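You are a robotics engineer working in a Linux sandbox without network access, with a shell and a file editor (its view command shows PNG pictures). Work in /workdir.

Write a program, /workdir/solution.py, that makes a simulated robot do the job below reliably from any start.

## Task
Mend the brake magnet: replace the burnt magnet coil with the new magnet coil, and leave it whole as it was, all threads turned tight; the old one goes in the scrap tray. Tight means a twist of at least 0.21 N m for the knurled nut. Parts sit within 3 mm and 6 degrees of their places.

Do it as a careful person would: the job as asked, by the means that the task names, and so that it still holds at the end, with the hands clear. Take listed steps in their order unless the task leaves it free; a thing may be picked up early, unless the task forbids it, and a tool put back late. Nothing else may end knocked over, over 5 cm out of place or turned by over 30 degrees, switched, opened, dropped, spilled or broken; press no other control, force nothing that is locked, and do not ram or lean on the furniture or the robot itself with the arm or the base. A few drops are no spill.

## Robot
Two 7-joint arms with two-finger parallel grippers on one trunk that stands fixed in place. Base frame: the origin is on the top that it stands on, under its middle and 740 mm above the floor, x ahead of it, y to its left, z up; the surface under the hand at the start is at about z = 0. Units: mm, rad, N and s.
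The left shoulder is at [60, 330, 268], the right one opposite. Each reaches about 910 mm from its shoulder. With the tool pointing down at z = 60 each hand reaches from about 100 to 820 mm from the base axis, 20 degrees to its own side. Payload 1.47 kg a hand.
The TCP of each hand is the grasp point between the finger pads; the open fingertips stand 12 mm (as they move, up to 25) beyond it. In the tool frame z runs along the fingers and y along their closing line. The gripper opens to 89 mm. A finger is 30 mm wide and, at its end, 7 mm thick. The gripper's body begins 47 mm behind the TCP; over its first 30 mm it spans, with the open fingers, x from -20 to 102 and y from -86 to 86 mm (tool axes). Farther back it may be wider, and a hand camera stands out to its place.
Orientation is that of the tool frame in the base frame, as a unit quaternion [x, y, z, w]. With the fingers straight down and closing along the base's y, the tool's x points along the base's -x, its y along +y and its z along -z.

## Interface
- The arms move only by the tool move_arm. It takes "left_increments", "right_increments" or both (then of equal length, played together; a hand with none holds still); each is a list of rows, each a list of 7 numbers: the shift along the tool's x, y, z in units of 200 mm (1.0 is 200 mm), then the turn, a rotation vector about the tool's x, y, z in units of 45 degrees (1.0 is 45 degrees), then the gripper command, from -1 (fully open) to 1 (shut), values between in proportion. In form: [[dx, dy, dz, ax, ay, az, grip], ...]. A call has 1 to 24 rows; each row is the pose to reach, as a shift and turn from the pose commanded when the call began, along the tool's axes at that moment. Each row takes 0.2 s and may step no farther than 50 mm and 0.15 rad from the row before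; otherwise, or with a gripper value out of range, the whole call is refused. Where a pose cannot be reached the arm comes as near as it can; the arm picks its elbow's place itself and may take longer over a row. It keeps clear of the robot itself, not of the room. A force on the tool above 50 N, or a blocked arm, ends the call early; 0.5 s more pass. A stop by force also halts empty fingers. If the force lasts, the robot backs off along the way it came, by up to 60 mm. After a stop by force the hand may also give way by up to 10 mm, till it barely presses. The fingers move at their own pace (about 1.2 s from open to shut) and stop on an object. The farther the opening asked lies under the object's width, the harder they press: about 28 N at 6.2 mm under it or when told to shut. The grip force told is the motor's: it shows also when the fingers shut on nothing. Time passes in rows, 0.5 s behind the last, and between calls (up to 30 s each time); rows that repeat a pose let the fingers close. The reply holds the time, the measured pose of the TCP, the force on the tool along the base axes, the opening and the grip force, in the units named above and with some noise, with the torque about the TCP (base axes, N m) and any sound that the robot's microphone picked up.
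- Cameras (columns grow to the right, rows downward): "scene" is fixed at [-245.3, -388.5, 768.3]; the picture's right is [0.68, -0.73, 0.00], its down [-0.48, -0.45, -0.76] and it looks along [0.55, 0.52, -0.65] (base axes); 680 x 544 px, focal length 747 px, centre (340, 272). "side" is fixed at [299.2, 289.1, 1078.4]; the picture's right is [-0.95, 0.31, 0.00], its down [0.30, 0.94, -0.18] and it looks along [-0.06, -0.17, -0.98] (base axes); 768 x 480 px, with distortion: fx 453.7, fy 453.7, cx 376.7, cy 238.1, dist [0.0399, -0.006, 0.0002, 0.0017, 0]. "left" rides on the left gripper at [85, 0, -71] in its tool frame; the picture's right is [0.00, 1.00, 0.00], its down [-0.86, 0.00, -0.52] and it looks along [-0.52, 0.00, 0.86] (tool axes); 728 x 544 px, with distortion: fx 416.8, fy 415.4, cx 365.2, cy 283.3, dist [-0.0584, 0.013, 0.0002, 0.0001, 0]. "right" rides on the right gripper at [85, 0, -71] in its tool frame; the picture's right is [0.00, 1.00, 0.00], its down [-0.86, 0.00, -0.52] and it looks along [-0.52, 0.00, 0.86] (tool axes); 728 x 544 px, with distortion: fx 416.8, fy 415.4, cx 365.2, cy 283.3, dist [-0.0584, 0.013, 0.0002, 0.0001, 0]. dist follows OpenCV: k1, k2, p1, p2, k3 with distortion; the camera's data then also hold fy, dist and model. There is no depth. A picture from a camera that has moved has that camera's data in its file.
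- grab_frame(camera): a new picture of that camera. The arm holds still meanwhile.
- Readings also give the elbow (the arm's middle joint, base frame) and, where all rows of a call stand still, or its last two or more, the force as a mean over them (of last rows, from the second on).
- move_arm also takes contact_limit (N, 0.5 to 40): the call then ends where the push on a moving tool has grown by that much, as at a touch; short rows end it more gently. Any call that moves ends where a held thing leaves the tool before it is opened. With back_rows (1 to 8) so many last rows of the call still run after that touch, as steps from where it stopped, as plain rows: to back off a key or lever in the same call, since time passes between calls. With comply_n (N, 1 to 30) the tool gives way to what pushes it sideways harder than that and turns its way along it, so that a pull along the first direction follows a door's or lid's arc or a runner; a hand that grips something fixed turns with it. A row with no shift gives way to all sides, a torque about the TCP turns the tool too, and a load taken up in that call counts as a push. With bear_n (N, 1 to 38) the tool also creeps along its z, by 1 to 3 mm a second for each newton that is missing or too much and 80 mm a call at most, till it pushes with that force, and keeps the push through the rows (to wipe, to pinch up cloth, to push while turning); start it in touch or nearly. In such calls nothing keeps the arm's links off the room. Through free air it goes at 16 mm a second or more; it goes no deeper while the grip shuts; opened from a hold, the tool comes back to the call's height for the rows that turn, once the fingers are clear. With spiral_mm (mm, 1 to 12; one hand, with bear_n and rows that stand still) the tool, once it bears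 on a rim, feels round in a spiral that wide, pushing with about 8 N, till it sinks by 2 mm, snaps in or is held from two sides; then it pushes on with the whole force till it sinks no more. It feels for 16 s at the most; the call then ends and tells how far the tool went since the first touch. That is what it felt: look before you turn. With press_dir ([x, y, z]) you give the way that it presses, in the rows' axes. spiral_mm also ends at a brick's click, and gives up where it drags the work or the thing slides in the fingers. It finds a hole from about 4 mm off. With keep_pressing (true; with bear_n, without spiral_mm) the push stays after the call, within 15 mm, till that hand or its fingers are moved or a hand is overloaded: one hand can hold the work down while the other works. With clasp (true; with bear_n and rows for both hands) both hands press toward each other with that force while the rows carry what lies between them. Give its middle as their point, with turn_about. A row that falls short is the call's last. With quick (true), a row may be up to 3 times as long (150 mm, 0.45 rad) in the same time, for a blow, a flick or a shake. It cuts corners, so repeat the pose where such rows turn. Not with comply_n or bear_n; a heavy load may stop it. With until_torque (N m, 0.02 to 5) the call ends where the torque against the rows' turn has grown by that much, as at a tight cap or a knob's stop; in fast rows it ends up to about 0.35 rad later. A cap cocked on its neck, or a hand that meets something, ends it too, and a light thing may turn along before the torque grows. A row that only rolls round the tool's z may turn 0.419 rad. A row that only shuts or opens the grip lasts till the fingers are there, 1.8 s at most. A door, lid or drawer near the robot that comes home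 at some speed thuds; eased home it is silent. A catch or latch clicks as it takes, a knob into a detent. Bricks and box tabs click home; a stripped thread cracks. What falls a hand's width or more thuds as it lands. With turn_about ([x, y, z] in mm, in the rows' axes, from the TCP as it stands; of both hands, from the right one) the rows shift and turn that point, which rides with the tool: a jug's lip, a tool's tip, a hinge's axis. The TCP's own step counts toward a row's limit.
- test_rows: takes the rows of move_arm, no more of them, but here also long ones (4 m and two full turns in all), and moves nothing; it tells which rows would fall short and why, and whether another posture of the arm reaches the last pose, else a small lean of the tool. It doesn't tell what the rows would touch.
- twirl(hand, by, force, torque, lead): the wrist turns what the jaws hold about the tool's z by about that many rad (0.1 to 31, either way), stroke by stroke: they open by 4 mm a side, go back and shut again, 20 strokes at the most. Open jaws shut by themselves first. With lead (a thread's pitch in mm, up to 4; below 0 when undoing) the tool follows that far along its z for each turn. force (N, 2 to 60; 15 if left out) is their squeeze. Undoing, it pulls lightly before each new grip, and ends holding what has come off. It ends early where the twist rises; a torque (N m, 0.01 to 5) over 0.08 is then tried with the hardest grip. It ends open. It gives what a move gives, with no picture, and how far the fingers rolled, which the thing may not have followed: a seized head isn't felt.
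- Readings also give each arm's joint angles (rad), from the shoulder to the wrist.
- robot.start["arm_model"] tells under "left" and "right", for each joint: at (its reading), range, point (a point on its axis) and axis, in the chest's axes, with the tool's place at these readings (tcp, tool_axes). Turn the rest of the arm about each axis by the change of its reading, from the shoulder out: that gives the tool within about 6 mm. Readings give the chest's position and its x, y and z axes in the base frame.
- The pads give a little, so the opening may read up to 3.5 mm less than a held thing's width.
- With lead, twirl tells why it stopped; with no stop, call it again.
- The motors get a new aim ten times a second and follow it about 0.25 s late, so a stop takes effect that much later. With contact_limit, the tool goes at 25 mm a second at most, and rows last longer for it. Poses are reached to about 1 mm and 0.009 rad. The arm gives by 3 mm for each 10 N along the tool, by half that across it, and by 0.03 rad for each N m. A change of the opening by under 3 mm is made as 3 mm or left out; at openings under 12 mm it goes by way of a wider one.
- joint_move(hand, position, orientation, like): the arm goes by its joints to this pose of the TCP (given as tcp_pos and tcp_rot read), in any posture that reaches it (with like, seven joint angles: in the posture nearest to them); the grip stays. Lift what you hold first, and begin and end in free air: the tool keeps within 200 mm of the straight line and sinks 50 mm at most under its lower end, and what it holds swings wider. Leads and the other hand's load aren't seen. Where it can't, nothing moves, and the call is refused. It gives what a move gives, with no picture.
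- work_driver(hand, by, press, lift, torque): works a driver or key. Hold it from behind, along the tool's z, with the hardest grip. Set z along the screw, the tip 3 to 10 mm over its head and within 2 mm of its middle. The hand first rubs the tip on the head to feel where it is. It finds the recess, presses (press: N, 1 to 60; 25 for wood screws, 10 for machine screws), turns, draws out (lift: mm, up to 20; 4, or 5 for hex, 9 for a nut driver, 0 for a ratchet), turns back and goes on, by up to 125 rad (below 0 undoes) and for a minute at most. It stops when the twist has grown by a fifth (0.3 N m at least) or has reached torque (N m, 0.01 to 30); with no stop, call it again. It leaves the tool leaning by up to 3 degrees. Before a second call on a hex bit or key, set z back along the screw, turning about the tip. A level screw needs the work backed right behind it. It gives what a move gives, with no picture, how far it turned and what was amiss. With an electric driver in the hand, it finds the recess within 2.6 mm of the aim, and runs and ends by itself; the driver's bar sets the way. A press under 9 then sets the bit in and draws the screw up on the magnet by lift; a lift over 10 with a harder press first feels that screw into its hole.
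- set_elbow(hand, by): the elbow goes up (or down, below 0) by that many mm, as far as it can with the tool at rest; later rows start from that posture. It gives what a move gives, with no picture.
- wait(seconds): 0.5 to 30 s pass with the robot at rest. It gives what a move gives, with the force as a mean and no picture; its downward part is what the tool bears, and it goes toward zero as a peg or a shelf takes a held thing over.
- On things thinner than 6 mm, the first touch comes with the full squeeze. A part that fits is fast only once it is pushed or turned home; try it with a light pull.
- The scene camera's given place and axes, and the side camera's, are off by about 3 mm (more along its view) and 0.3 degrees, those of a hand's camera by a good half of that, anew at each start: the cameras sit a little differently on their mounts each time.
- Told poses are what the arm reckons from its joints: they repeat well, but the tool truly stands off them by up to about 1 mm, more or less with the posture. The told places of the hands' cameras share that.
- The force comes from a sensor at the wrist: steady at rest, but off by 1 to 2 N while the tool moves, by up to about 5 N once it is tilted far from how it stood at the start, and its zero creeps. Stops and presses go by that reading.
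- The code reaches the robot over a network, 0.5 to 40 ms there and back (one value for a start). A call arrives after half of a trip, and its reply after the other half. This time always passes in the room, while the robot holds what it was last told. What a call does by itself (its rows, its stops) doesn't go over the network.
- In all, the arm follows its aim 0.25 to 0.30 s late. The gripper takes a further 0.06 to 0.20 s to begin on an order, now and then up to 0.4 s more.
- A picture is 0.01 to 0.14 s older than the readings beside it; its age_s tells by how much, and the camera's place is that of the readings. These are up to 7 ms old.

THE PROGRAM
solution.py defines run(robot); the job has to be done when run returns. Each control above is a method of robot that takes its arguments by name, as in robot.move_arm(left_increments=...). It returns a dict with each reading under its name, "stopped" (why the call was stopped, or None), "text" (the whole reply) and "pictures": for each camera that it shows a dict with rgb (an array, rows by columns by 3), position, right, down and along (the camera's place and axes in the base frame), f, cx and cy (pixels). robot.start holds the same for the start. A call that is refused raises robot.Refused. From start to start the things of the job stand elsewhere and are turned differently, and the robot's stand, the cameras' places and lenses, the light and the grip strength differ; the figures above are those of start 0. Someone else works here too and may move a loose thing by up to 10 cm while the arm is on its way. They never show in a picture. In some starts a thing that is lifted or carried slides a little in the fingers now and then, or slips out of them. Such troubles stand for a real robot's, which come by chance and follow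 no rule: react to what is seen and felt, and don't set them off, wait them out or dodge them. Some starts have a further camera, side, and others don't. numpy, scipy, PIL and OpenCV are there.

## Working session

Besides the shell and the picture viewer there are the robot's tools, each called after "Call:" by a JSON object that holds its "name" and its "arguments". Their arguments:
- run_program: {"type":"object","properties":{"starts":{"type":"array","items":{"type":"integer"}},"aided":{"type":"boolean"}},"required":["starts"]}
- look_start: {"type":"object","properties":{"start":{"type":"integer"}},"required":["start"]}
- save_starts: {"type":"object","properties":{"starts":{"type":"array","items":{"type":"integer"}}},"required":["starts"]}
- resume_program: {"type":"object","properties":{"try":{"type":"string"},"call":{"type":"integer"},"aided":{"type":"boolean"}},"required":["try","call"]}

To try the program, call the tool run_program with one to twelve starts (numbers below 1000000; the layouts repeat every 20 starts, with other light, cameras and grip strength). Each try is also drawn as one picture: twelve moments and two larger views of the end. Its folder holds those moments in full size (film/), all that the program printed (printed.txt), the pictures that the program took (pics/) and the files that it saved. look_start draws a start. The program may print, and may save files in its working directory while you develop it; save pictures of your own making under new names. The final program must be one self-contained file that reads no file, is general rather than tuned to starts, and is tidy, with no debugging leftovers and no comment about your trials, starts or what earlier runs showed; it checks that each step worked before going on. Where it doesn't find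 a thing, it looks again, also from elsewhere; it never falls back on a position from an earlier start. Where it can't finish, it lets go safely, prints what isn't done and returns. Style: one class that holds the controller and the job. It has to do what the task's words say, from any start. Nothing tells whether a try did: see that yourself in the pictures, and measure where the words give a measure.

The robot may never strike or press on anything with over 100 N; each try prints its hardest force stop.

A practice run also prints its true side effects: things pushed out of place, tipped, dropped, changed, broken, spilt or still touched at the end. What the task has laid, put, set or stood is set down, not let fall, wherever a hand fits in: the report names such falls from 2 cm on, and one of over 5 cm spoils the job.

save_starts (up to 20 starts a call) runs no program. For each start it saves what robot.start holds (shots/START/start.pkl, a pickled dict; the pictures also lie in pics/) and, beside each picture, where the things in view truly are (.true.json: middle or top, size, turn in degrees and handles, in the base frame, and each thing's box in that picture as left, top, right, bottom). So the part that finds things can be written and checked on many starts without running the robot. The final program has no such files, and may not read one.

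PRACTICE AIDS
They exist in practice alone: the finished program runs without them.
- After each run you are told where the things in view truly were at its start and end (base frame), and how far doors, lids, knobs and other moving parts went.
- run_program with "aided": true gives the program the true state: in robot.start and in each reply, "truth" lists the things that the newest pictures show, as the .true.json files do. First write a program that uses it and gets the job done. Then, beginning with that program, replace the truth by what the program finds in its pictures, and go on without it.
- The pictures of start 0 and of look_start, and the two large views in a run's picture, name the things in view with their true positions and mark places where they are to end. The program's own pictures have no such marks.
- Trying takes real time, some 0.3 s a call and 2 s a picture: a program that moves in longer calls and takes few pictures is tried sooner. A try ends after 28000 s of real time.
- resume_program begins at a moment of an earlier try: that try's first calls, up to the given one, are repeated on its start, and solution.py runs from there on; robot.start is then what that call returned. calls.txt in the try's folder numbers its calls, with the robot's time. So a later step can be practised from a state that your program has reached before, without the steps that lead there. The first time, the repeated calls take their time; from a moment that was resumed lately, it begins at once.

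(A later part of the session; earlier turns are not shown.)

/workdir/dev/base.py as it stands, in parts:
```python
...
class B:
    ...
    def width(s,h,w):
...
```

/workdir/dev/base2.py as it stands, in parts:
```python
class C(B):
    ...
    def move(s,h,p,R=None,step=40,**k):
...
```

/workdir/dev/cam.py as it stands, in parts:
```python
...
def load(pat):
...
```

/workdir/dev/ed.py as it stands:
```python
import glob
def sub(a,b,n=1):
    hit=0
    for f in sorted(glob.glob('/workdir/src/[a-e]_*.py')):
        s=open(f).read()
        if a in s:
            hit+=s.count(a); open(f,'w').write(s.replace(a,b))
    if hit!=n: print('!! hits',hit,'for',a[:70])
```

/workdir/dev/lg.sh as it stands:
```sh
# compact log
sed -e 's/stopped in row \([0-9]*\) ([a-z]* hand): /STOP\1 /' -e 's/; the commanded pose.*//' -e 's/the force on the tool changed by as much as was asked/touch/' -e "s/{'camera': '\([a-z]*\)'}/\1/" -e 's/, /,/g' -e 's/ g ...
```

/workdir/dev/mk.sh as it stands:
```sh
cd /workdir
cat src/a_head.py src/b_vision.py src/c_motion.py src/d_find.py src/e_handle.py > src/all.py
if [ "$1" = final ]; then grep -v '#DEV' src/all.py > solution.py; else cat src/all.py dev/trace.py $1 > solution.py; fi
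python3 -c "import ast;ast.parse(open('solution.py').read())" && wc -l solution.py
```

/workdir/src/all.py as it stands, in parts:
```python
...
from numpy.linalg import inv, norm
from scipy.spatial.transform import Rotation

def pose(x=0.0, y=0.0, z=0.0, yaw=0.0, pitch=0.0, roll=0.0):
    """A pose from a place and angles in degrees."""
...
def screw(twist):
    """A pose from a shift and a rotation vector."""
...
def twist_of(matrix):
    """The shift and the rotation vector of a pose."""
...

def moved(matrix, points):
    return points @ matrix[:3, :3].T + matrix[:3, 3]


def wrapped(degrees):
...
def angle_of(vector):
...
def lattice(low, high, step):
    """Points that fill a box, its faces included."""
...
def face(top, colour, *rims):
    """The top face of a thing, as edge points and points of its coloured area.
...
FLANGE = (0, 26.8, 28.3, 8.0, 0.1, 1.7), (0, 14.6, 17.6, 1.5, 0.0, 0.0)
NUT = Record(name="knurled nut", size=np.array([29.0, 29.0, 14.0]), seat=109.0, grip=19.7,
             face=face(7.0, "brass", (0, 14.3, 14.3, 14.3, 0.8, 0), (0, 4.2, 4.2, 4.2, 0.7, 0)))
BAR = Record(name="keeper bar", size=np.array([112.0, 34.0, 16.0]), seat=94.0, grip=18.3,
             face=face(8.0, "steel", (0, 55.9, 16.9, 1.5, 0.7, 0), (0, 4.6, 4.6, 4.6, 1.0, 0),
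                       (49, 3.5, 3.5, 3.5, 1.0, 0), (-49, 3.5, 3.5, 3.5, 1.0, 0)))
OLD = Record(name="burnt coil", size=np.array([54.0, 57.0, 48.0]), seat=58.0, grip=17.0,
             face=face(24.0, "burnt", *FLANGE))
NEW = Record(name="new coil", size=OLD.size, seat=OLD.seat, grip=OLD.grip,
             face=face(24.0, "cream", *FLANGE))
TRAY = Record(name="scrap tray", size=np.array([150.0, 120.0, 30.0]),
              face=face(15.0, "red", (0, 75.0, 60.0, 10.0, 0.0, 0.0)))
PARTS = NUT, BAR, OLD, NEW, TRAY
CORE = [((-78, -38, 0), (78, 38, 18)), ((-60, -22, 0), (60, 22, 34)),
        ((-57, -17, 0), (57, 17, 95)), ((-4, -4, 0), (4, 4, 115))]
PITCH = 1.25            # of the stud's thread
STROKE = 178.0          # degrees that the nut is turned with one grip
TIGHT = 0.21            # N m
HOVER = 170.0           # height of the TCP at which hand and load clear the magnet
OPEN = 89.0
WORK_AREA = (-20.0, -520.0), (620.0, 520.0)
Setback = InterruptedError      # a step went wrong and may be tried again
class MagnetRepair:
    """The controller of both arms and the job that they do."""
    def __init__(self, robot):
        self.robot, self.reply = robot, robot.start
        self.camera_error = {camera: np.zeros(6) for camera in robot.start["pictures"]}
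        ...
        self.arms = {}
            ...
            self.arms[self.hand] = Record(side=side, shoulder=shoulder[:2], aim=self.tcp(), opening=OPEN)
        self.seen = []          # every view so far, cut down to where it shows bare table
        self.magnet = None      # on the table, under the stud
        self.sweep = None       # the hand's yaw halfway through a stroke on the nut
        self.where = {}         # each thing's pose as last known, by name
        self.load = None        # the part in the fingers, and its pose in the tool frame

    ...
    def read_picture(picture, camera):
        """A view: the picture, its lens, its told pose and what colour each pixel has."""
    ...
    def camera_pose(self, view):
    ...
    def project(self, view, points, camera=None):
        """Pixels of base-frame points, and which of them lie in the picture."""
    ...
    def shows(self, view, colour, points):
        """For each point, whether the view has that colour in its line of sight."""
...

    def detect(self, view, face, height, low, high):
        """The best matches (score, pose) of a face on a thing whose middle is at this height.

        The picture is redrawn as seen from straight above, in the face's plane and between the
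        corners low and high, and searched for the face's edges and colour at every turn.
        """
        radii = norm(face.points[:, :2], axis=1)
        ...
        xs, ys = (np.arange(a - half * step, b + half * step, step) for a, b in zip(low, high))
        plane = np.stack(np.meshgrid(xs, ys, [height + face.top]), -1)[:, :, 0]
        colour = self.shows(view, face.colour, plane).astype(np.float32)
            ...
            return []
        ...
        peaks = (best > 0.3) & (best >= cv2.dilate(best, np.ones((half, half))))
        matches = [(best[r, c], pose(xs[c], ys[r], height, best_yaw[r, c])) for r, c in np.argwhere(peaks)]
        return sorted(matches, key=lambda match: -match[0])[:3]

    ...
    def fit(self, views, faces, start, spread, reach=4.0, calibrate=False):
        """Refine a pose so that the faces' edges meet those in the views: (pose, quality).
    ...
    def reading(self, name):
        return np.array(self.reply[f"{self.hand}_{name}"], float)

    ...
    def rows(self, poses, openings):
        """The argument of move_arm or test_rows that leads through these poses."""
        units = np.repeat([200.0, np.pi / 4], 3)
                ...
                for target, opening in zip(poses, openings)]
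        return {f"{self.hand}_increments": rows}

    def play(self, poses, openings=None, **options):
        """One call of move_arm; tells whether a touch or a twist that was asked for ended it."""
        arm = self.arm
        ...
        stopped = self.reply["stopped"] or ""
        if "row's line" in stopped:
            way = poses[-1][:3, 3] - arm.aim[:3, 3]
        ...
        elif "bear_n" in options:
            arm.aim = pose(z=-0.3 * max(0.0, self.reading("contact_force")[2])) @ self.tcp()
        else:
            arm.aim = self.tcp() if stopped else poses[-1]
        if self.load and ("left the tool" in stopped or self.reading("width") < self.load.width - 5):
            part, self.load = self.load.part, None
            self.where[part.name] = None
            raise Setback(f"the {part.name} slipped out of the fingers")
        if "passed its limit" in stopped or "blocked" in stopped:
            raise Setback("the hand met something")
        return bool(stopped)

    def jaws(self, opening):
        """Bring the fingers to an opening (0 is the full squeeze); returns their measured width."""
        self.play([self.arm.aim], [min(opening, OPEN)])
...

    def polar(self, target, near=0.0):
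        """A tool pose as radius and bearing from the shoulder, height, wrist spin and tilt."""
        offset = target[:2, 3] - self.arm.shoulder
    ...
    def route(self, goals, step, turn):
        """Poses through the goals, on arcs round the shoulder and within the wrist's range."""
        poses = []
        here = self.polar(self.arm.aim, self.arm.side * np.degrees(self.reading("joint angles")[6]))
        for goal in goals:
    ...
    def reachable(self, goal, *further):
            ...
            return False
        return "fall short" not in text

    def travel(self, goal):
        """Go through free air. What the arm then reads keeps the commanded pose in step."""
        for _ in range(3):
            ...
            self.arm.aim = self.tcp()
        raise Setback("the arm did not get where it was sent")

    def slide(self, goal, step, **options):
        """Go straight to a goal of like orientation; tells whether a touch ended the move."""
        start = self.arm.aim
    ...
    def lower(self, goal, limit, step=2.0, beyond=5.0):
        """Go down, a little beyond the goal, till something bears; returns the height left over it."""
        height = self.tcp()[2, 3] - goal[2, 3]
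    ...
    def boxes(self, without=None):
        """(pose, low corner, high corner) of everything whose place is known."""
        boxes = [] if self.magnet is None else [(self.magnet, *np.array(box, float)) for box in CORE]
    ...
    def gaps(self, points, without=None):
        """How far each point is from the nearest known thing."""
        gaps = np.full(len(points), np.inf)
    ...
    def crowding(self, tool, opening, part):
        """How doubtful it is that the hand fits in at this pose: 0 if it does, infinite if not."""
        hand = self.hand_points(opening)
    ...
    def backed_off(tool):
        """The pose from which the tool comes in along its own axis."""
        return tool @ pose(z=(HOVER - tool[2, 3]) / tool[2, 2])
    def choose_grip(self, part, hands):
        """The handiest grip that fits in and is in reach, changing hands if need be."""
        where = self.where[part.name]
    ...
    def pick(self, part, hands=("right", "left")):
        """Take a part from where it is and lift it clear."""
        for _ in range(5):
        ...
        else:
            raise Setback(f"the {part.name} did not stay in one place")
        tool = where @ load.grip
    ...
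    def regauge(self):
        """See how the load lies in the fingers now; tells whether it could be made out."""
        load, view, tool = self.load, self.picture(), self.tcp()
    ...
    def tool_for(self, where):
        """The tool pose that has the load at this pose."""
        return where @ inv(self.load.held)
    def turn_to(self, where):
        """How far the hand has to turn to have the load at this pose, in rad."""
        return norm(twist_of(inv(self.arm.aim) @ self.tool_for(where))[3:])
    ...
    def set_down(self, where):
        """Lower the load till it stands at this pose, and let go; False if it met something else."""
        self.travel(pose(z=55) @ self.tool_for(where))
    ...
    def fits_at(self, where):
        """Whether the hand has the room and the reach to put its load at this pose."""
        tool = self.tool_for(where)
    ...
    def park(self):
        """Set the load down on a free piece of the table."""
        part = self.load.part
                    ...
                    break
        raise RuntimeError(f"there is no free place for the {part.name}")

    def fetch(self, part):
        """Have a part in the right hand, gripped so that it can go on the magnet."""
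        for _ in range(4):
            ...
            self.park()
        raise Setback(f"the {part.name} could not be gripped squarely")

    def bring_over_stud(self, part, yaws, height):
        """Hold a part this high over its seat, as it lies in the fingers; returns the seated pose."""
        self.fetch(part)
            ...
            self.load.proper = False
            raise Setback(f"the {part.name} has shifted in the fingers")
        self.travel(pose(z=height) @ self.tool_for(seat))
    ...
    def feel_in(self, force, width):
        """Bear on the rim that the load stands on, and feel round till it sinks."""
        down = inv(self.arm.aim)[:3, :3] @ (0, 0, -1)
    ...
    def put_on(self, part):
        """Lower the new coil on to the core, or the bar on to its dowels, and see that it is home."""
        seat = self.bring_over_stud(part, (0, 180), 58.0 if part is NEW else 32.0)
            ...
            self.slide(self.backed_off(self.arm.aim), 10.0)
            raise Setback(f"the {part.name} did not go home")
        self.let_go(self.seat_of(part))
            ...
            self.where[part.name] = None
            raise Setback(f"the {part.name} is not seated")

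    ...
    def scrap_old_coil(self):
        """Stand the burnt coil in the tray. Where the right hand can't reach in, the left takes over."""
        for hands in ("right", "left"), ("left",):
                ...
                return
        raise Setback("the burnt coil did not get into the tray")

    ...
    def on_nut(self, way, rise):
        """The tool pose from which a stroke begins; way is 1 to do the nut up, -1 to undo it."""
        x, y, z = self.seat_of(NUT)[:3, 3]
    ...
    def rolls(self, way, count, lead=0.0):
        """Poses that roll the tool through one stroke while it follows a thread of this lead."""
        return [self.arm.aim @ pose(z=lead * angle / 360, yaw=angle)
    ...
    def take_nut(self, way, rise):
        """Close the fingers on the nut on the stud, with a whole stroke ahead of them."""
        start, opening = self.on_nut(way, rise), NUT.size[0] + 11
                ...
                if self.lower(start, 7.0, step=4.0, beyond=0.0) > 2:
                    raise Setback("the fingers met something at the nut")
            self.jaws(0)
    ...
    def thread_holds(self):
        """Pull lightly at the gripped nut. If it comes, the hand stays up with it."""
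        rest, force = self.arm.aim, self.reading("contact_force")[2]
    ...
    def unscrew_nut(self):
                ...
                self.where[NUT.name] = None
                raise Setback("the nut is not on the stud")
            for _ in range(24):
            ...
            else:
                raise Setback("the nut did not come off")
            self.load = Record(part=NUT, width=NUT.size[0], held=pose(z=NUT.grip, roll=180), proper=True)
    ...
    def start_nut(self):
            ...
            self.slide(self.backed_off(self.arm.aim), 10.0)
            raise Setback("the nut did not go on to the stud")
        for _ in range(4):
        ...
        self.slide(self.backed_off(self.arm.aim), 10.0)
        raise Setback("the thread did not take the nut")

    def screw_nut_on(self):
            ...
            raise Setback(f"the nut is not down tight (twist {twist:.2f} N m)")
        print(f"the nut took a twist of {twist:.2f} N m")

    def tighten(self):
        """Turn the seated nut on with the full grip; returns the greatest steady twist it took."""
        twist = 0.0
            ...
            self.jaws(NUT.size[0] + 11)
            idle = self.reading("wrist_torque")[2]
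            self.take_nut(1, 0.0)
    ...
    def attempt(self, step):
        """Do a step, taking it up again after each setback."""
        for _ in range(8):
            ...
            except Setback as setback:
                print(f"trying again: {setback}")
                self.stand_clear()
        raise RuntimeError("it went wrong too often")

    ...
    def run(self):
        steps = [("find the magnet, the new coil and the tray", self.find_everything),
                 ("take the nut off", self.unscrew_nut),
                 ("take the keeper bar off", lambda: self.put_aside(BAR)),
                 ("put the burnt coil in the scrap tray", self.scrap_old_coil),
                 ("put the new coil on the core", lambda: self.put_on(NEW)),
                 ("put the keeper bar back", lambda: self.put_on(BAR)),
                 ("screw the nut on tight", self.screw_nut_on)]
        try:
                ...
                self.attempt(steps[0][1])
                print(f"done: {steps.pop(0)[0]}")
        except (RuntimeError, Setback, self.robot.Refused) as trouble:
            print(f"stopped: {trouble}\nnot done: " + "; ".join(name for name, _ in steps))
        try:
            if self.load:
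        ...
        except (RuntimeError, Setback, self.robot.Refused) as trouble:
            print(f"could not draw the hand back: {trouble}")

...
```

View /workdir/view/m.png

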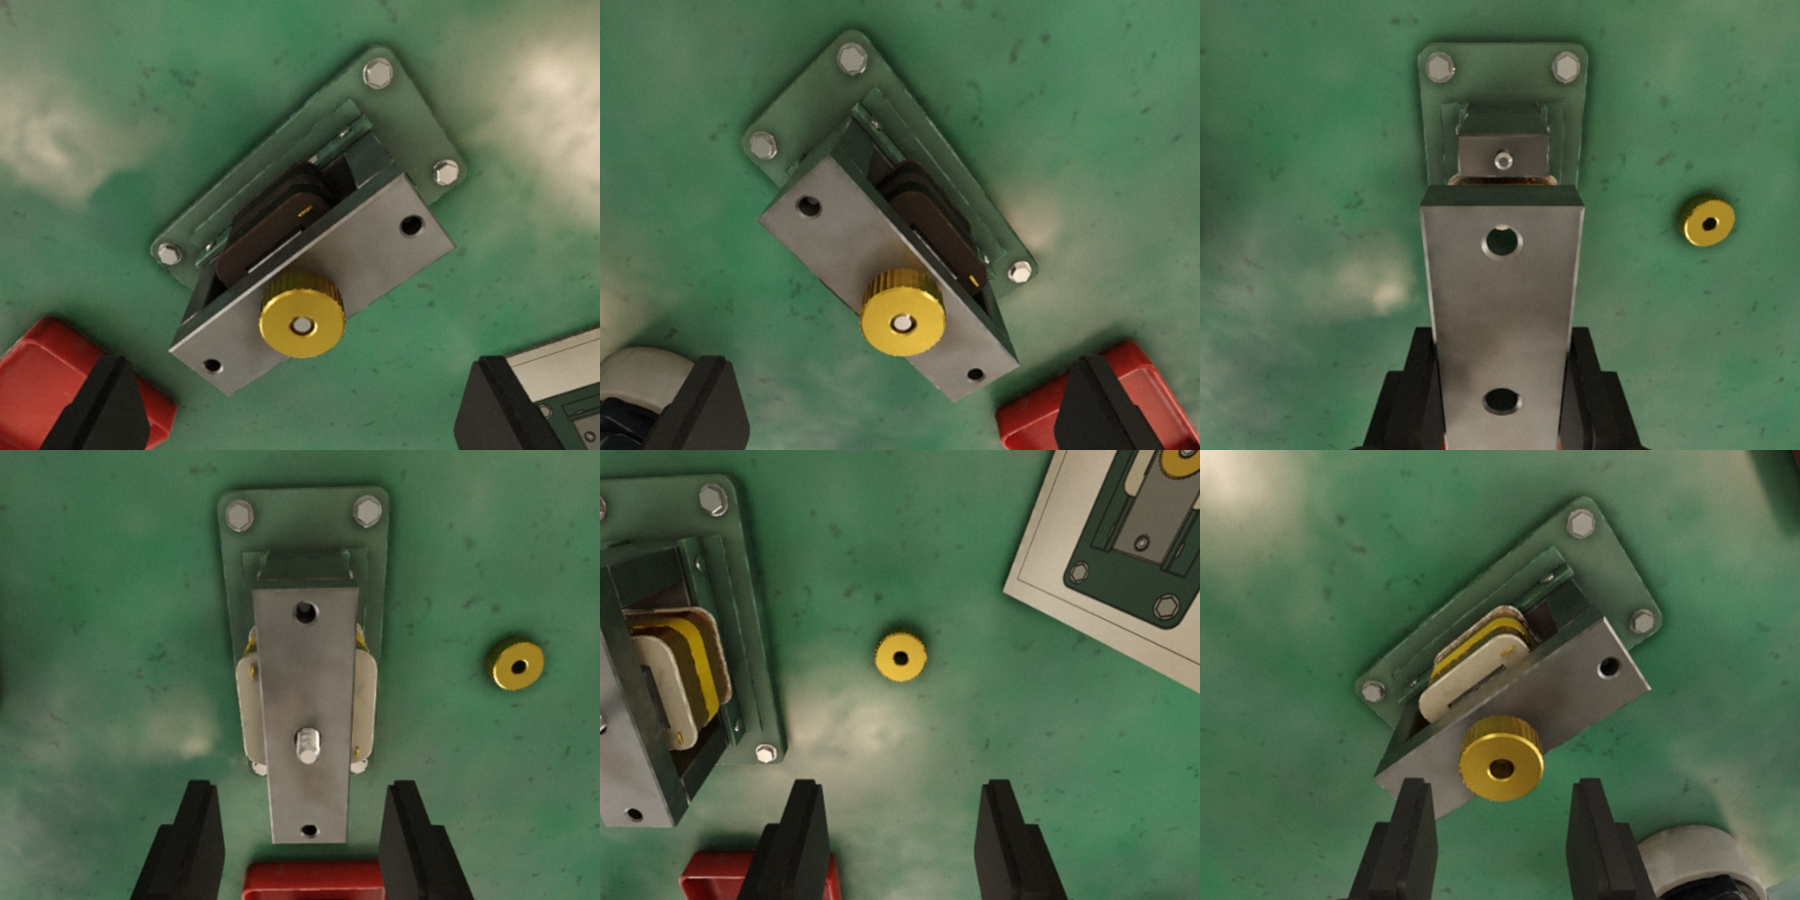

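```bash
cd /workdir && cp -r src src_v1 && cat > src/c_motion.py <<'E'
    # ------------------------------------------------------------------ moving

    @property
    def arm(self):
        return self.arms[self.hand]

    def reading(self, name):
        return np.array(self.reply[f"{self.hand}_{name}"], float)

    def tcp(self):
        matrix = pose(*self.reading("tcp_pos"))
        matrix[:3, :3] = Rotation.from_quat(self.reading("tcp_rot")).as_matrix()
        return matrix

    def rows(self, poses, openings):
        """The argument of move_arm or test_rows that leads through these poses."""
        units = np.repeat([200.0, np.pi / 4], 3)
        rows = [np.r_[twist_of(inv(self.arm.aim) @ target) / units, 1 - 2 * opening / OPEN].round(6).tolist()
                for target, opening in zip(poses, openings)]
        return {f"{self.hand}_increments": rows}

    def play(self, poses, openings=None, **options):
        """One call of move_arm; tells whether a touch or a twist that was asked for ended it."""
        arm = self.arm
        openings = openings or [arm.opening] * len(poses)
        self.reply = self.robot.move_arm(**self.rows(poses, openings), **options)
        arm.opening = openings[-1]
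        stopped = self.reply["stopped"] or ""
        if "row's line" in stopped:
            way = poses[-1][:3, 3] - arm.aim[:3, 3]
            share = (self.tcp() - arm.aim)[:3, 3] @ way / max(way @ way, 1e-6)
            arm.aim = pose(*share * way) @ arm.aim
        elif "bear_n" in options:
            arm.aim = pose(z=-0.3 * max(0.0, self.reading("contact_force")[2])) @ self.tcp()
        else:
            arm.aim = self.tcp() if stopped else poses[-1]
        if self.load and ("left the tool" in stopped or self.reading("width") < self.load.width - 5):
            part, self.load = self.load.part, None
            self.lose(part, arm.aim, "slipped out of the fingers")
        if "passed its limit" in stopped or "blocked" in stopped:
            raise Setback("the hand met something")
        return bool(stopped)

    def lose(self, part, near, why):
        """Give up what is known of a thing's pose, and with it the step in hand."""
        self.where[part.name], self.lost_near[part.name] = None, near[:2, 3]
        raise Setback(f"the {part.name} {why}")

    def jaws(self, opening):
        """Bring the fingers to an opening (0 is the full squeeze); returns their measured width."""
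        self.play([self.arm.aim], [min(opening, OPEN)])
        return float(self.reading("width"))

    def polar(self, target, near=0.0):
        """A tool pose as radius and bearing from the shoulder, height, wrist spin and tilt."""
        offset = target[:2, 3] - self.arm.shoulder
        bearing, yaw = angle_of(offset), angle_of(target[:, 1]) + 90
        tilt = twist_of(inv(pose(yaw=yaw, roll=180)) @ target)[3:]
        return np.r_[norm(offset), bearing, target[2, 3], near + wrapped(yaw - bearing - near), tilt]

    def from_polar(self, radius, bearing, height, spin, *tilt):
        x, y = self.arm.shoulder + radius * pose(yaw=bearing)[:2, 0]
        return pose(x, y, height, bearing + spin, roll=180) @ screw(np.r_[0, 0, 0, tilt or (0, 0, 0)])

    def route(self, goals, step, turn):
        """Poses through the goals, on arcs round the shoulder and within the wrist's range."""
        poses = []
        here = self.polar(self.arm.aim, self.arm.side * np.degrees(self.reading("joint angles")[6]))
        for goal in goals:
            there = self.polar(goal)
            change = there - here
            length = norm([change[0], np.radians(change[1]) * max(here[0], there[0]), change[2]])
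            angle = np.radians(abs(change[1] + change[3])) + 1.1 * norm(change[4:])
            count = int(np.ceil(max(length / step, angle / turn, 1e-3)))
            poses += [self.from_polar(*here + change * number / count) for number in range(1, count + 1)]
            here = there
        return poses

    def waypoints(self, goal):
        """Up, over all that stands on the way, and down to the goal, unless it is just a short step."""
        here = self.arm.aim
        if norm(goal[:2, 3] - here[:2, 3]) < 12 and norm(twist_of(inv(here) @ goal)[3:]) < 0.2:
            return [goal]
        body = self.hand_points(self.arm.opening)
        if self.load:
            half = self.load.part.size / 2
            body = np.vstack([body, moved(self.load.held, lattice(-half, half, 15))])
        points = np.vstack([moved(at_height(tool, 0.0), body) for tool in self.route([goal], 25.0, 0.25)])
        level = np.clip(np.max(self.tops(points) + 13 - points[:, 2]), HOVER, HIGH)
        return [at_height(end, level) for end in (here, goal) if end[2, 3] < level - 3] + [goal]

    def reachable(self, goal, *further):
        if max(abs(self.polar(target)[3]) for target in (goal, *further)) > 170:
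            return False
        poses = self.route(self.waypoints(goal) + list(further), 150.0, 0.7)
        try:
            text = self.robot.test_rows(**self.rows(poses, [self.arm.opening] * len(poses)))["text"]
        except self.robot.Refused:
            return False
        return "fall short" not in text

    def follow(self, goals):
        poses = self.route(goals, 30.0 if self.load else 42.0, 0.135)
        for first in range(0, len(poses), 20):
            self.play(poses[first:first + 20])

    def travel(self, goal):
        """Go through free air. What the arm then reads keeps the commanded pose in step."""
        for _ in range(3):
            self.follow(self.waypoints(goal))
            gap = twist_of(inv(goal) @ self.tcp())
            if norm(gap[:3]) < 3 and norm(gap[3:]) < 0.03:
                self.arm.aim = goal @ screw(0.25 * gap)
                return
            self.arm.aim = self.tcp()
        raise Setback("the arm did not get where it was sent")

    def slide(self, goal, step, **options):
        """Go straight to a goal of like orientation; tells whether a touch ended the move."""
        start = self.arm.aim
        change = twist_of(inv(start) @ goal)
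        count = int(max(norm(change[:3]) / step, norm(change[3:]) / 0.1)) + 1
        poses = [start @ screw(change * number / count) for number in range(1, count + 1)]
        return any(self.play(poses[first:first + 24], **options) for first in range(0, count, 24))

    def lower(self, goal, limit, step=2.0, beyond=5.0):
        """Go down, a little beyond the goal, till something bears; returns the height left over it."""
        height = self.tcp()[2, 3] - goal[2, 3]
        for _ in range(6):
            touched = self.slide(pose(z=-beyond) @ goal, step, contact_limit=limit)
            before, height = height, self.tcp()[2, 3] - goal[2, 3]
            if not touched or height < 2.0 or before - height < 0.7:
                break
        return height

    def rise_to(self, height):
        if self.arm.aim[2, 3] < height - 1:
            self.slide(at_height(self.arm.aim, height), 20.0)

    def swing_to(self, bearing):
        """Take the empty hand to this bearing, high over the table and with the elbow straight up."""
        self.rise_to(HIGH + 20)
        goal = self.from_polar(380.0, bearing, HIGH + 30, 0.0)
        try:
            self.reply = self.robot.joint_move(
                hand=self.hand, position=goal[:3, 3].tolist(),
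                orientation=Rotation.from_matrix(goal[:3, :3]).as_quat().tolist(),
                like=[np.radians(bearing), -0.4, 0.0, 2.0, 0.0, 1.5, 0.0])
            self.arm.aim = self.tcp()
        except self.robot.Refused:
            self.travel(goal)

    def use(self, hand):
        """Work with this hand from now on, in a good posture; the other is put out of its way."""
        changed = hand != self.hand
        if changed:
            self.swing_to(70.0 * self.arm.side)
            self.hand = hand
        if changed or abs(self.reading("joint angles")[2]) > 1.2:
            self.swing_to(-45.0 * self.arm.side)

    # ------------------------------------------------------------------ room to move

    def boxes(self, without=None):
        """(pose, low corner, high corner) of everything whose place is known."""
        boxes = [] if self.magnet is None else [(self.magnet, *np.array(box, float)) for box in CORE]
        for part in PARTS:
            where, half = self.where[part.name], part.size / 2
            if where is None or part is without:
                continue
            if part is TRAY:
                for wall in np.diag(part.size - 3)[:2]:
                    boxes += [(where, wall - half, half), (where, -half, half - wall)]
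            else:
                boxes.append((where, -half, half))
        return boxes

    def gaps(self, points, without=None):
        """How far each point is from the nearest known thing."""
        gaps = np.full(points.shape[:-1], np.inf)
        for where, low, high in self.boxes(without):
            local = moved(inv(where), points)
            gaps = np.minimum(gaps, norm(local - np.clip(local, low, high), axis=-1))
        return gaps

    def from_bases(self, points):
        """How far each point is from the axis of the nearest of the robot's feet."""
        bases = [arm.shoulder for arm in self.arms.values()] + [(0, 0)]
        return np.min([norm(points[..., :2] - base, axis=-1) for base in bases], axis=0)

    def map_room(self, view):
        """Mark the air through which a view sees bare table; what is left may hold strange things."""
        unknown = ~self.open_air
        self.open_air[unknown] = self.shows(view, "table", AIR[unknown])
        layer = (self.gaps(AIR[:, :, 0]) > 25) & (self.from_bases(AIR[:, :, 0]) > 100)
        self.skyline = np.zeros(layer.shape)
        for level, height in enumerate(AIR[0, 0, :, 2]):
            if level % 2:
                layer = ndimage.maximum_filter(layer, 3)
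            layer &= ~self.open_air[:, :, level]
            self.skyline[layer] = height + CELL / 2

    def strange_tops(self, points, cells):
        """How high strange things may stand within so many cells of each point."""
        index = np.round((points[:, :2] - AIR[0, 0, 0, :2]) / CELL).astype(int)
        row, column = np.clip(index, 0, np.array(self.skyline.shape) - 1).T
        return ndimage.maximum_filter(self.skyline, 2 * cells + 1)[row, column]

    def tops(self, points):
        """How high anything, known or not, may stand near each point."""
        tops = self.strange_tops(points, 2)
        for where, low, high in self.boxes():
            corners = moved(where, lattice(low, high, 1e3))
            near = np.all((points > corners.min(0) - 15) & (points < corners.max(0) + 15) | (0, 0, 1), axis=1)
            tops[near] = np.maximum(tops[near], corners[:, 2].max())
        return tops

    @staticmethod
    def finger_reach(opening):
        """How far the fingertips stand beyond the TCP."""
        return np.interp(opening, (30, 57, 75, OPEN), (25, 22, 21, 13))

    def hand_points(self, opening):
        """Points that fill the fingers, the gripper, its camera and the wrist, in the tool frame."""
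        pad = opening / 2
        finger = np.vstack([lattice((-15, pad, 8), (15, pad + 8, self.finger_reach(opening)), 8),
                            lattice((-15, pad, -8), (15, pad + 15, 8), 8),
                            lattice((-18, pad, -47), (18, pad + 40, -15), 11)])
        return np.vstack([finger, finger * (1, -1, 1), lattice((-22, -75, -77), (22, 75, -47), 11),
                          lattice((22, -28, -100), (106, 28, -47), 11),
                          lattice((-42, -55, -160), (42, 55, -77), 14),
                          lattice((-45, -45, -260), (45, 45, -180), 30)])

    def crowding(self, tool, opening, part):
        """How doubtful it is that the hand fits in at this pose: 0 if it does, infinite if not."""
        hand = self.hand_points(opening)
        points = np.vstack([moved(tool @ pose(z=-back), hand) for back in (0, 30, 70, 120)])
        gap = self.gaps(points[points[:, 2] < 200], part).min(initial=np.inf)
        if gap < 1.0 or np.any(points[:, 2] < 0.0):
            return np.inf
        unseen = np.sum(points[:, 2] < self.strange_tops(points, 1))
        return min(unseen / 10, 6.0) + unseen / 200 + max(0.0, 6.0 - gap)

    def parking_places(self, part):
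        """Places for a part on bare table where the right hand can take it again, best first."""
        free = self.open_air[:, :, 0] & (self.skyline == 0)
        room = CELL * ndimage.distance_transform_edt(free).ravel()
        cells = AIR[:, :, 0].reshape(-1, 3)
        room = np.minimum(room, self.gaps(cells, part) - 10) - norm(part.size[:2]) / 2
        reach = norm(cells[:, :2] - self.arms["right"].shoulder, axis=1)
        cost = norm(cells[:, :2] - self.arm.aim[:2, 3], axis=1) - 3 * np.minimum(room, 55)
        cost[(room < 10) | (self.from_bases(cells) < 230) | (reach > 620) | (cells[:, 0] < 140)] = np.inf
        while np.isfinite(cost.min()):
            x, y, _ = spot = cells[np.argmin(cost)]
            cost[norm(cells - spot, axis=1) < 35] = np.inf
            yield x, y

E
python3 - <<'E'
exec(open('/workdir/dev/ed.py').read())
sub("from scipy.spatial","from scipy import ndimage\nfrom scipy.spatial")
sub('''def moved(matrix''','''def at_height(matrix, height):
    return pose(z=height - matrix[2, 3]) @ matrix


def moved(matrix''')
sub('''OPEN = 89.0
''','''HIGH = 345.0            # and at which they clear all that stands on the table
OPEN = 89.0
CELL = 10.0
AIR = lattice((-100, -720, 5), (800, 720, 275), CELL).reshape(91, 145, 28, 3)
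''')
sub('''        self.seen = []          # every view so far, cut down to where it shows bare table
''','''        self.open_air = np.zeros(AIR.shape[:3], bool)
        self.skyline = np.full(AIR.shape[:2], AIR[0, 0, -1, 2])
''')
sub('''        self.where = {}         # each thing's pose as last known, by name
''','''        self.where = {part.name: None for part in PARTS}    # each thing's pose, where it is known
        self.lost_near = {}     # where to begin looking for it otherwise
''')
E
cat > dev/off.py <<'E'
import sys,glob,pickle,time,json
import numpy as np, cv2
from types import SimpleNamespace as NS
np.set_printoptions(precision=2,suppress=True,linewidth=200)
exec(''.join(open(f).read() for f in sorted(glob.glob('/workdir/src/[a-e]_*.py'))))
def fresh(s=0):
    m=MagnetRepair(NS(start=pickle.load(open(f'/workdir/shots/{s%20}/start.pkl','rb')))); return m
M=fresh()
def P(path):
    d=json.load(open(path[:-4]+'.json')); d['rgb']=cv2.imread(path)[:,:,::-1]
    return M.read_picture(d,path[:-4].split('_')[-1])
def pics(run): return [p for p in sorted(glob.glob(f'/workdir/runs/{run}/pics/*.png')) if '/000_' not in p]
def S(T):
    e=Rotation.from_matrix(T[:3,:3]).as_euler('ZYX',degrees=True); return f'{T[:3,3]} {e}'
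def draw(view,faces,T,sc=1,im=None):
    if im is None:
        im=cv2.cvtColor(view.image.astype(np.uint8),cv2.COLOR_RGB2BGR)
        if sc!=1: im=cv2.resize(im,None,fx=sc,fy=sc,interpolation=cv2.INTER_CUBIC)
    for f,m in faces:
        uv,_=M.project(view,moved(T@m,f.points))
        for u in uv: cv2.circle(im,tuple(((u+0.5)*sc-0.5).round().astype(int).tolist()),1,(0,0,255),-1)
    return im
I=np.eye(4)
E
cat > dev/t_sky.py <<'E'
exec(open('/workdir/dev/off.py').read())
out=[]
for run,s in (('013_start0',0),('014_start1',1),('014_start2',2),('014_start3',3),('014_start4',4)):
  for useside in (1,0):
    M=fresh(s); t=time.time()
    for p in pics(run)[:11]:
        if useside or 'side' not in p: M.map_room(P(p))
    im=cv2.applyColorMap((M.skyline*255/280).astype(np.uint8),cv2.COLORMAP_JET); im[M.skyline==0]=0
    im=cv2.resize(im[::-1,::-1],None,fx=3,fy=3,interpolation=cv2.INTER_NEAREST)
    px=lambda x,y:(int((720-y)/10*3+1),int((800-x)/10*3+1))
    for f in glob.glob(f'/workdir/shots/{s}/**/*.true.json',recursive=True):
        d=json.load(open(f))
        for th in (d if isinstance(d,list) else d['things']):
            if 'centre' in th:
                T=pose(*th['centre'],th['yaw']); h=np.array(th['size'])/2
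                c=moved(T,np.array([[1,1,0],[1,-1,0],[-1,-1,0],[-1,1,0]])*h)
                cv2.polylines(im,[np.array([px(*q[:2]) for q in c])],True,(255,255,255),1)
    out.append(im); print(run,time.time()-t)
cv2.imwrite('/workdir/view/m.png',np.vstack([np.hstack(out[k:k+4]+[out[0]*0]*(4-len(out[k:k+4]))) for k in (0,4,8)]))
E
python3 dev/t_sky.py
```

```text
013_start0 1.0722997188568115
013_start0 0.914170503616333
014_start1 1.1729881763458252
014_start1 1.0741469860076904
014_start2 1.183633804321289
014_start2 1.117297887802124
014_start3 1.1610510349273682
014_start3 0.9388659000396729
014_start4 0.9334836006164551
014_start4 1.0203325748443604
```

View /workdir/view/m.png

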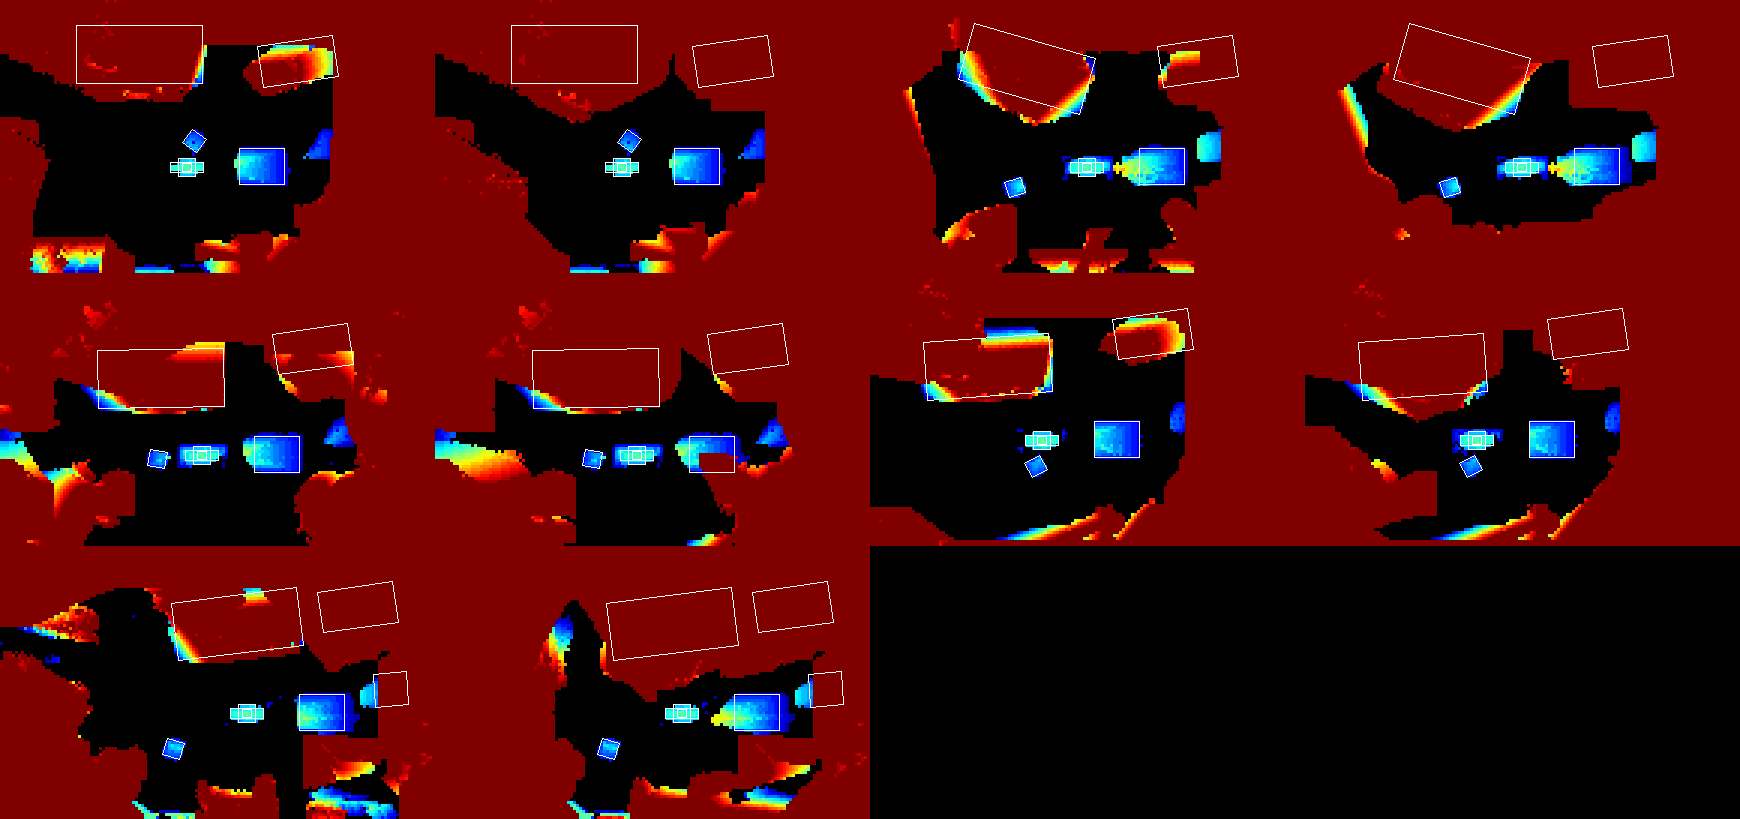

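```bash
cd /workdir && python3 - <<'E'
exec(open('/workdir/dev/ed.py').read())
s=open('src/c_motion.py').read()
a=s.index('    def map_room'); b=s.index('    @staticmethod\n    def finger_reach')
s=s[:a]+'''    def map_room(self, view):
        """Mark the air through which a view sees bare table.

        Whatever is left, and is joined to the table away from the known things, counts as strange.
        """
        unknown = ~self.open_air
        self.open_air[unknown] = self.shows(view, "table", AIR[unknown])
        outside = self.from_bases(AIR[:, :, 0]) > 130
        layer = self.gaps(AIR[:, :, 0]) > 25
        for level in range(AIR.shape[2]):
            layer = ndimage.maximum_filter(layer, 3 if level % 2 else 1) & outside & ~self.open_air[:, :, level]
            self.strange[:, :, level] = layer

    @staticmethod
    def cells_of(points):
        """The indices into AIR of these points."""
        index = np.round((points - AIR[0, 0, 0]) / CELL).astype(int)
        return tuple(np.clip(index, 0, np.array(AIR.shape[:3]) - 1).T)

    def tops(self, points):
        """How high anything, known or strange, may stand near each point."""
        skyline = (self.strange * (AIR[..., 2] + CELL / 2)).max(2)
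        tops = ndimage.maximum_filter(skyline, 5)[self.cells_of(points)[:2]]
        for where, low, high in self.boxes():
            corners = moved(where, lattice(low, high, 1e3))
            near = np.all(((points > corners.min(0) - 15) & (points < corners.max(0) + 15))[:, :2], axis=1)
            tops[near] = np.maximum(tops[near], corners[:, 2].max())
        return tops

'''+s[b:]
s=s.replace('''        unseen = np.sum(points[:, 2] < self.strange_tops(points, 1))
''','''        unseen = np.mean([self.strange[self.cells_of(points + side)].sum() for side in lattice((-7, -7, 0), (7, 7, 0), 14)])
''').replace('''free = self.open_air[:, :, 0] & (self.skyline == 0)''','''free = self.open_air[:, :, 0] & ~self.strange[:, :, :8].any(2)''')
open('src/c_motion.py','w').write(s)
sub('''        self.skyline = np.full(AIR.shape[:2], AIR[0, 0, -1, 2])
''','''        self.strange = AIR[..., 2] < AIR[..., 2].max()
''')
sub('''AIR = lattice((-100, -720, 5), (800, 720, 275), CELL).reshape(91, 145, 28, 3)''','''AIR = lattice((0, -720, 5), (800, 720, 285), CELL).reshape(81, 145, 29, 3)''')
sub('''        for level in range(AIR.shape[2]):
''','''        for level in range(AIR.shape[2] - 1):
''')
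sub('''        outside = self.from_bases(AIR[:, :, 0]) > 130
''','''        outside = (self.from_bases(AIR[:, :, 0]) > 130) & (AIR[:, :, 0, 0] > 100)
''')
sub('''        self.load = None        # the part''','''        self.bias = {}          # what turns a held part's pose as seen into its true one, by hand and seat
        self.load = None        # the part''')
# detect in any plane
sub('''    def detect(self, view, face, height, low, high):
        """The best matches (score, pose) of a face on a thing whose middle is at this height.

        The picture is redrawn as seen from straight above, in the face's plane and between the
        corners low and high, and searched for the face's edges and colour at every turn.
        """''','''    def detect(self, view, face, frame, low, high):
        """The best matches (score, pose) of a face on a thing whose middle is in a frame's xy plane.

        The picture is redrawn as seen square on to the face's plane, between the corners low
        and high, and searched for the face's edges and colour at every turn.
        """''')
sub('''plane = np.stack(np.meshgrid(xs, ys, [height + face.top]), -1)[:, :, 0]''','''plane = moved(frame, np.stack(np.meshgrid(xs, ys, [face.top]), -1)[:, :, 0])''')
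sub('''pose(xs[c], ys[r], height, best_yaw[r, c])''','''frame @ pose(xs[c], ys[r], 0, best_yaw[r, c])''')
sub(", grip=19.7,",","); sub(", grip=18.3,",","); sub(", grip=17.0,",","); sub(", grip=OLD.grip,",",")
sub('''PITCH = 1.25 ''','''NUT_GRIP = 19.5         # from the nut's middle up to the TCP
PITCH = 1.25 ''')
E
cat > src/d_find.py <<'E'
    # ------------------------------------------------------------------ finding things

    def picture(self, camera=None):
        camera = camera or self.hand
        view = self.read_picture(self.robot.grab_frame(camera=camera)["pictures"][camera], camera)
        self.map_room(view)
        return view

    def survey(self):
        """Views of the whole work area, from the hand and from the fixed cameras."""
        self.jaws(self.arm.opening if self.load else OPEN)
        views = []
        for x, y, yaw in SURVEY:
            station = pose(x, -self.arm.side * y, HIGH, -self.arm.side * yaw, roll=180)
            if self.reachable(station):
                self.travel(station)
                views.append(self.picture())
        return views + [self.picture(camera) for camera in self.camera_error if camera not in self.arms]

    def look_from(self, place, spin, height, shift):
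        """A view of a place from one side; None if the hand can't get there."""
        tool = pose(*place, height, angle_of(place - self.arm.shoulder) + spin, roll=180) @ pose(x=shift)
        if self.crowding(tool, self.arm.opening, None) > 0.5 or not self.reachable(tool):
            return None
        self.travel(tool)
        return self.picture()

    def look_at(self, place, height, shift=0.0):
        """A view of a place from the handiest side; None if there is none."""
        spins = [self.polar(self.arm.aim)[3], 0, 60, -60, 120, -120, 160, -160]
        views = (self.look_from(place, spin, *offset) for offset in ((height, shift), (HIGH, 60), (HIGH, 150))
                 for spin in spins)
        return next((view for view in views if view), None)

    def look_round(self, place):
        """Views of a place from all sides that the hand can get to."""
        self.jaws(OPEN)
        views = [self.look_from(place, spin, 230.0, 70.0) or self.look_from(place, spin, 300.0, 20.0)
                 for spin in np.arange(-150, 151, 60) * (-1 if self.polar(self.arm.aim)[3] > 0 else 1)]
        return [view for view in views if view]

    def measure(self, views, face, guess, spread):
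        """Fit a face to the views: its pose, and how well its edges and colour agree (0 if not)."""
        where, quality = self.fit(views, [(face, np.eye(4))], guess, spread)
        area = moved(where, np.c_[face.area, np.full(len(face.area), face.top)])
        colour = np.mean([self.shows(view, face.colour, area).mean() for view in views])
        return where, quality if quality > 0.3 and colour > 0.45 else 0.0

    def matches(self, views, part, height, near=None, radius=140.0):
        """Where the views seem to show a level part with its middle at this height, likeliest first."""
        low, high = WORK_AREA if near is None else (near - radius, near + radius)
        found = [(*match, view) for view in views for match in self.detect(view, part.face, pose(z=height), low, high)]
        return sorted(found, key=lambda match: -match[0])

    def spot(self, views, part, near=None):
        """The pose of a thing that lies flat with bare table round it, in the best of these views."""
        rim = part.face.points[:, :2] + 15 * part.face.normals[:, :2]
        for score, guess, view in self.matches(views, part, part.size[2] / 2, near)[:4]:
            if score > (0.35 if part is TRAY else 0.5):
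                where, quality = self.measure([view], part.face, guess, (5, 5, 0.01, 1e-4, 1e-4, 0.1))
                around = moved(at_height(where, 0.0), np.c_[rim, np.zeros(len(rim))])
                if quality and self.shows(view, "table", around).mean() > 0.15:
                    return where
        return None

    def likely_places(self, views, part, near):
        """Up to three points, clear of the known things, where the views agree on a part's colour."""
        cells = lattice((*near - 150, 4), (*near + 150, 160), 6).reshape(51, 51, 27, 3)
        votes = np.mean([self.shows(view, part.face.colour, cells) for view in views], axis=0) ** 4
        votes = ndimage.gaussian_filter(votes * (self.gaps(cells) > 2), part.size.min() / 18, mode="constant")
        for _ in range(3):
            if votes.max() > 0.02:
                place = cells.reshape(-1, 3)[np.argmax(votes)]
                votes[norm(cells - place, axis=-1) < 0.4 * part.size.max()] = 0
                yield place

    def facing(self, views, where):
        """The views that have the top of a thing at this pose in sight, the squarest first."""
        eyes = [moved(inv(where), self.camera_pose(view)[:3, 3]) for view in views]
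        ranked = sorted(zip(views, [eye[2] / norm(eye) for eye in eyes]), key=lambda pair: -pair[1])
        return [view for view, square in ranked if square > 0.25 and self.project(view, where[:3, 3])[1]]

    def make_out(self, views, part, near):
        """The pose of a part that lies near this place in whatever way, or None."""
        half = np.full(2, 0.3 * part.size.max() + 10)
        slants = [pose(yaw=yaw, pitch=tilt) for tilt, count in ((0, 1), (22, 6), (45, 10), (68, 14), (90, 16))
                  for yaw in np.arange(count) * 360 / count]
        found = [match[:2] for match in self.matches(views, part, part.size[2] / 2, near)[:2]]
        for place in self.likely_places(views, part, near):
            frames = [pose(*place) @ slant for slant in slants]
            found += sorted((match for frame in frames for view in self.facing(views, frame)[:2]
                             for match in self.detect(view, part.face, frame, -half, half)),
                            key=lambda match: -match[0])[:4]
        best, best_quality = None, 0.0
        for _, where in found:
            for _ in range(2):
                showing = self.facing(views, where)[:4]
                quality = 0.0
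                if len(showing) > 1:
                    where, quality = self.measure(showing, part.face, where, (8, 8, 8, 0.25, 0.25, 0.2))
            print("   candidate", twist_of(where), where[:3, 2], quality)  #DEV
            if quality > best_quality:
                best, best_quality = where, quality
        if best is not None and best[2, 2] > 0.99 and abs(best[2, 3] - part.size[2] / 2) < 3:
            best = pose(*best[:2, 3], part.size[2] / 2, angle_of(best[:, 0]))
        return best

    def search(self, part):
        """Look for a thing where it was lost, then all over the table, then from the other hand."""
        print(f"looking for the {part.name}")
        near = self.lost_near[part.name]
        for hand in (self.hand,) if self.load else (self.hand, "right", "left"):
            self.use(hand)
            if part is TRAY:
                yield self.spot(self.survey(), part)
                continue
            yield self.make_out(self.look_round(near), part, near)
            views = self.survey()
            yield self.spot(views, part)
            for place in [*self.likely_places(views, part, near), self.magnet[:3, 3]]:
                yield self.make_out(self.look_round(place[:2]), part, place[:2])

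    def locate(self, part):
        """The pose of a thing that is not in the hand; it is looked for if it was lost."""
        if self.where[part.name] is None:
            self.where[part.name] = next((where for where in self.search(part) if where is not None), None)
            print("   found", None if self.where[part.name] is None else self.where[part.name][:3, 2:].T)  #DEV
        if self.where[part.name] is None:
            raise RuntimeError(f"the {part.name} was not found")
        return self.where[part.name]

    def find_everything(self):
        self.hand = "left"
        for hand in ("right", "left", "right"):
            self.use(hand)
            views = self.survey()
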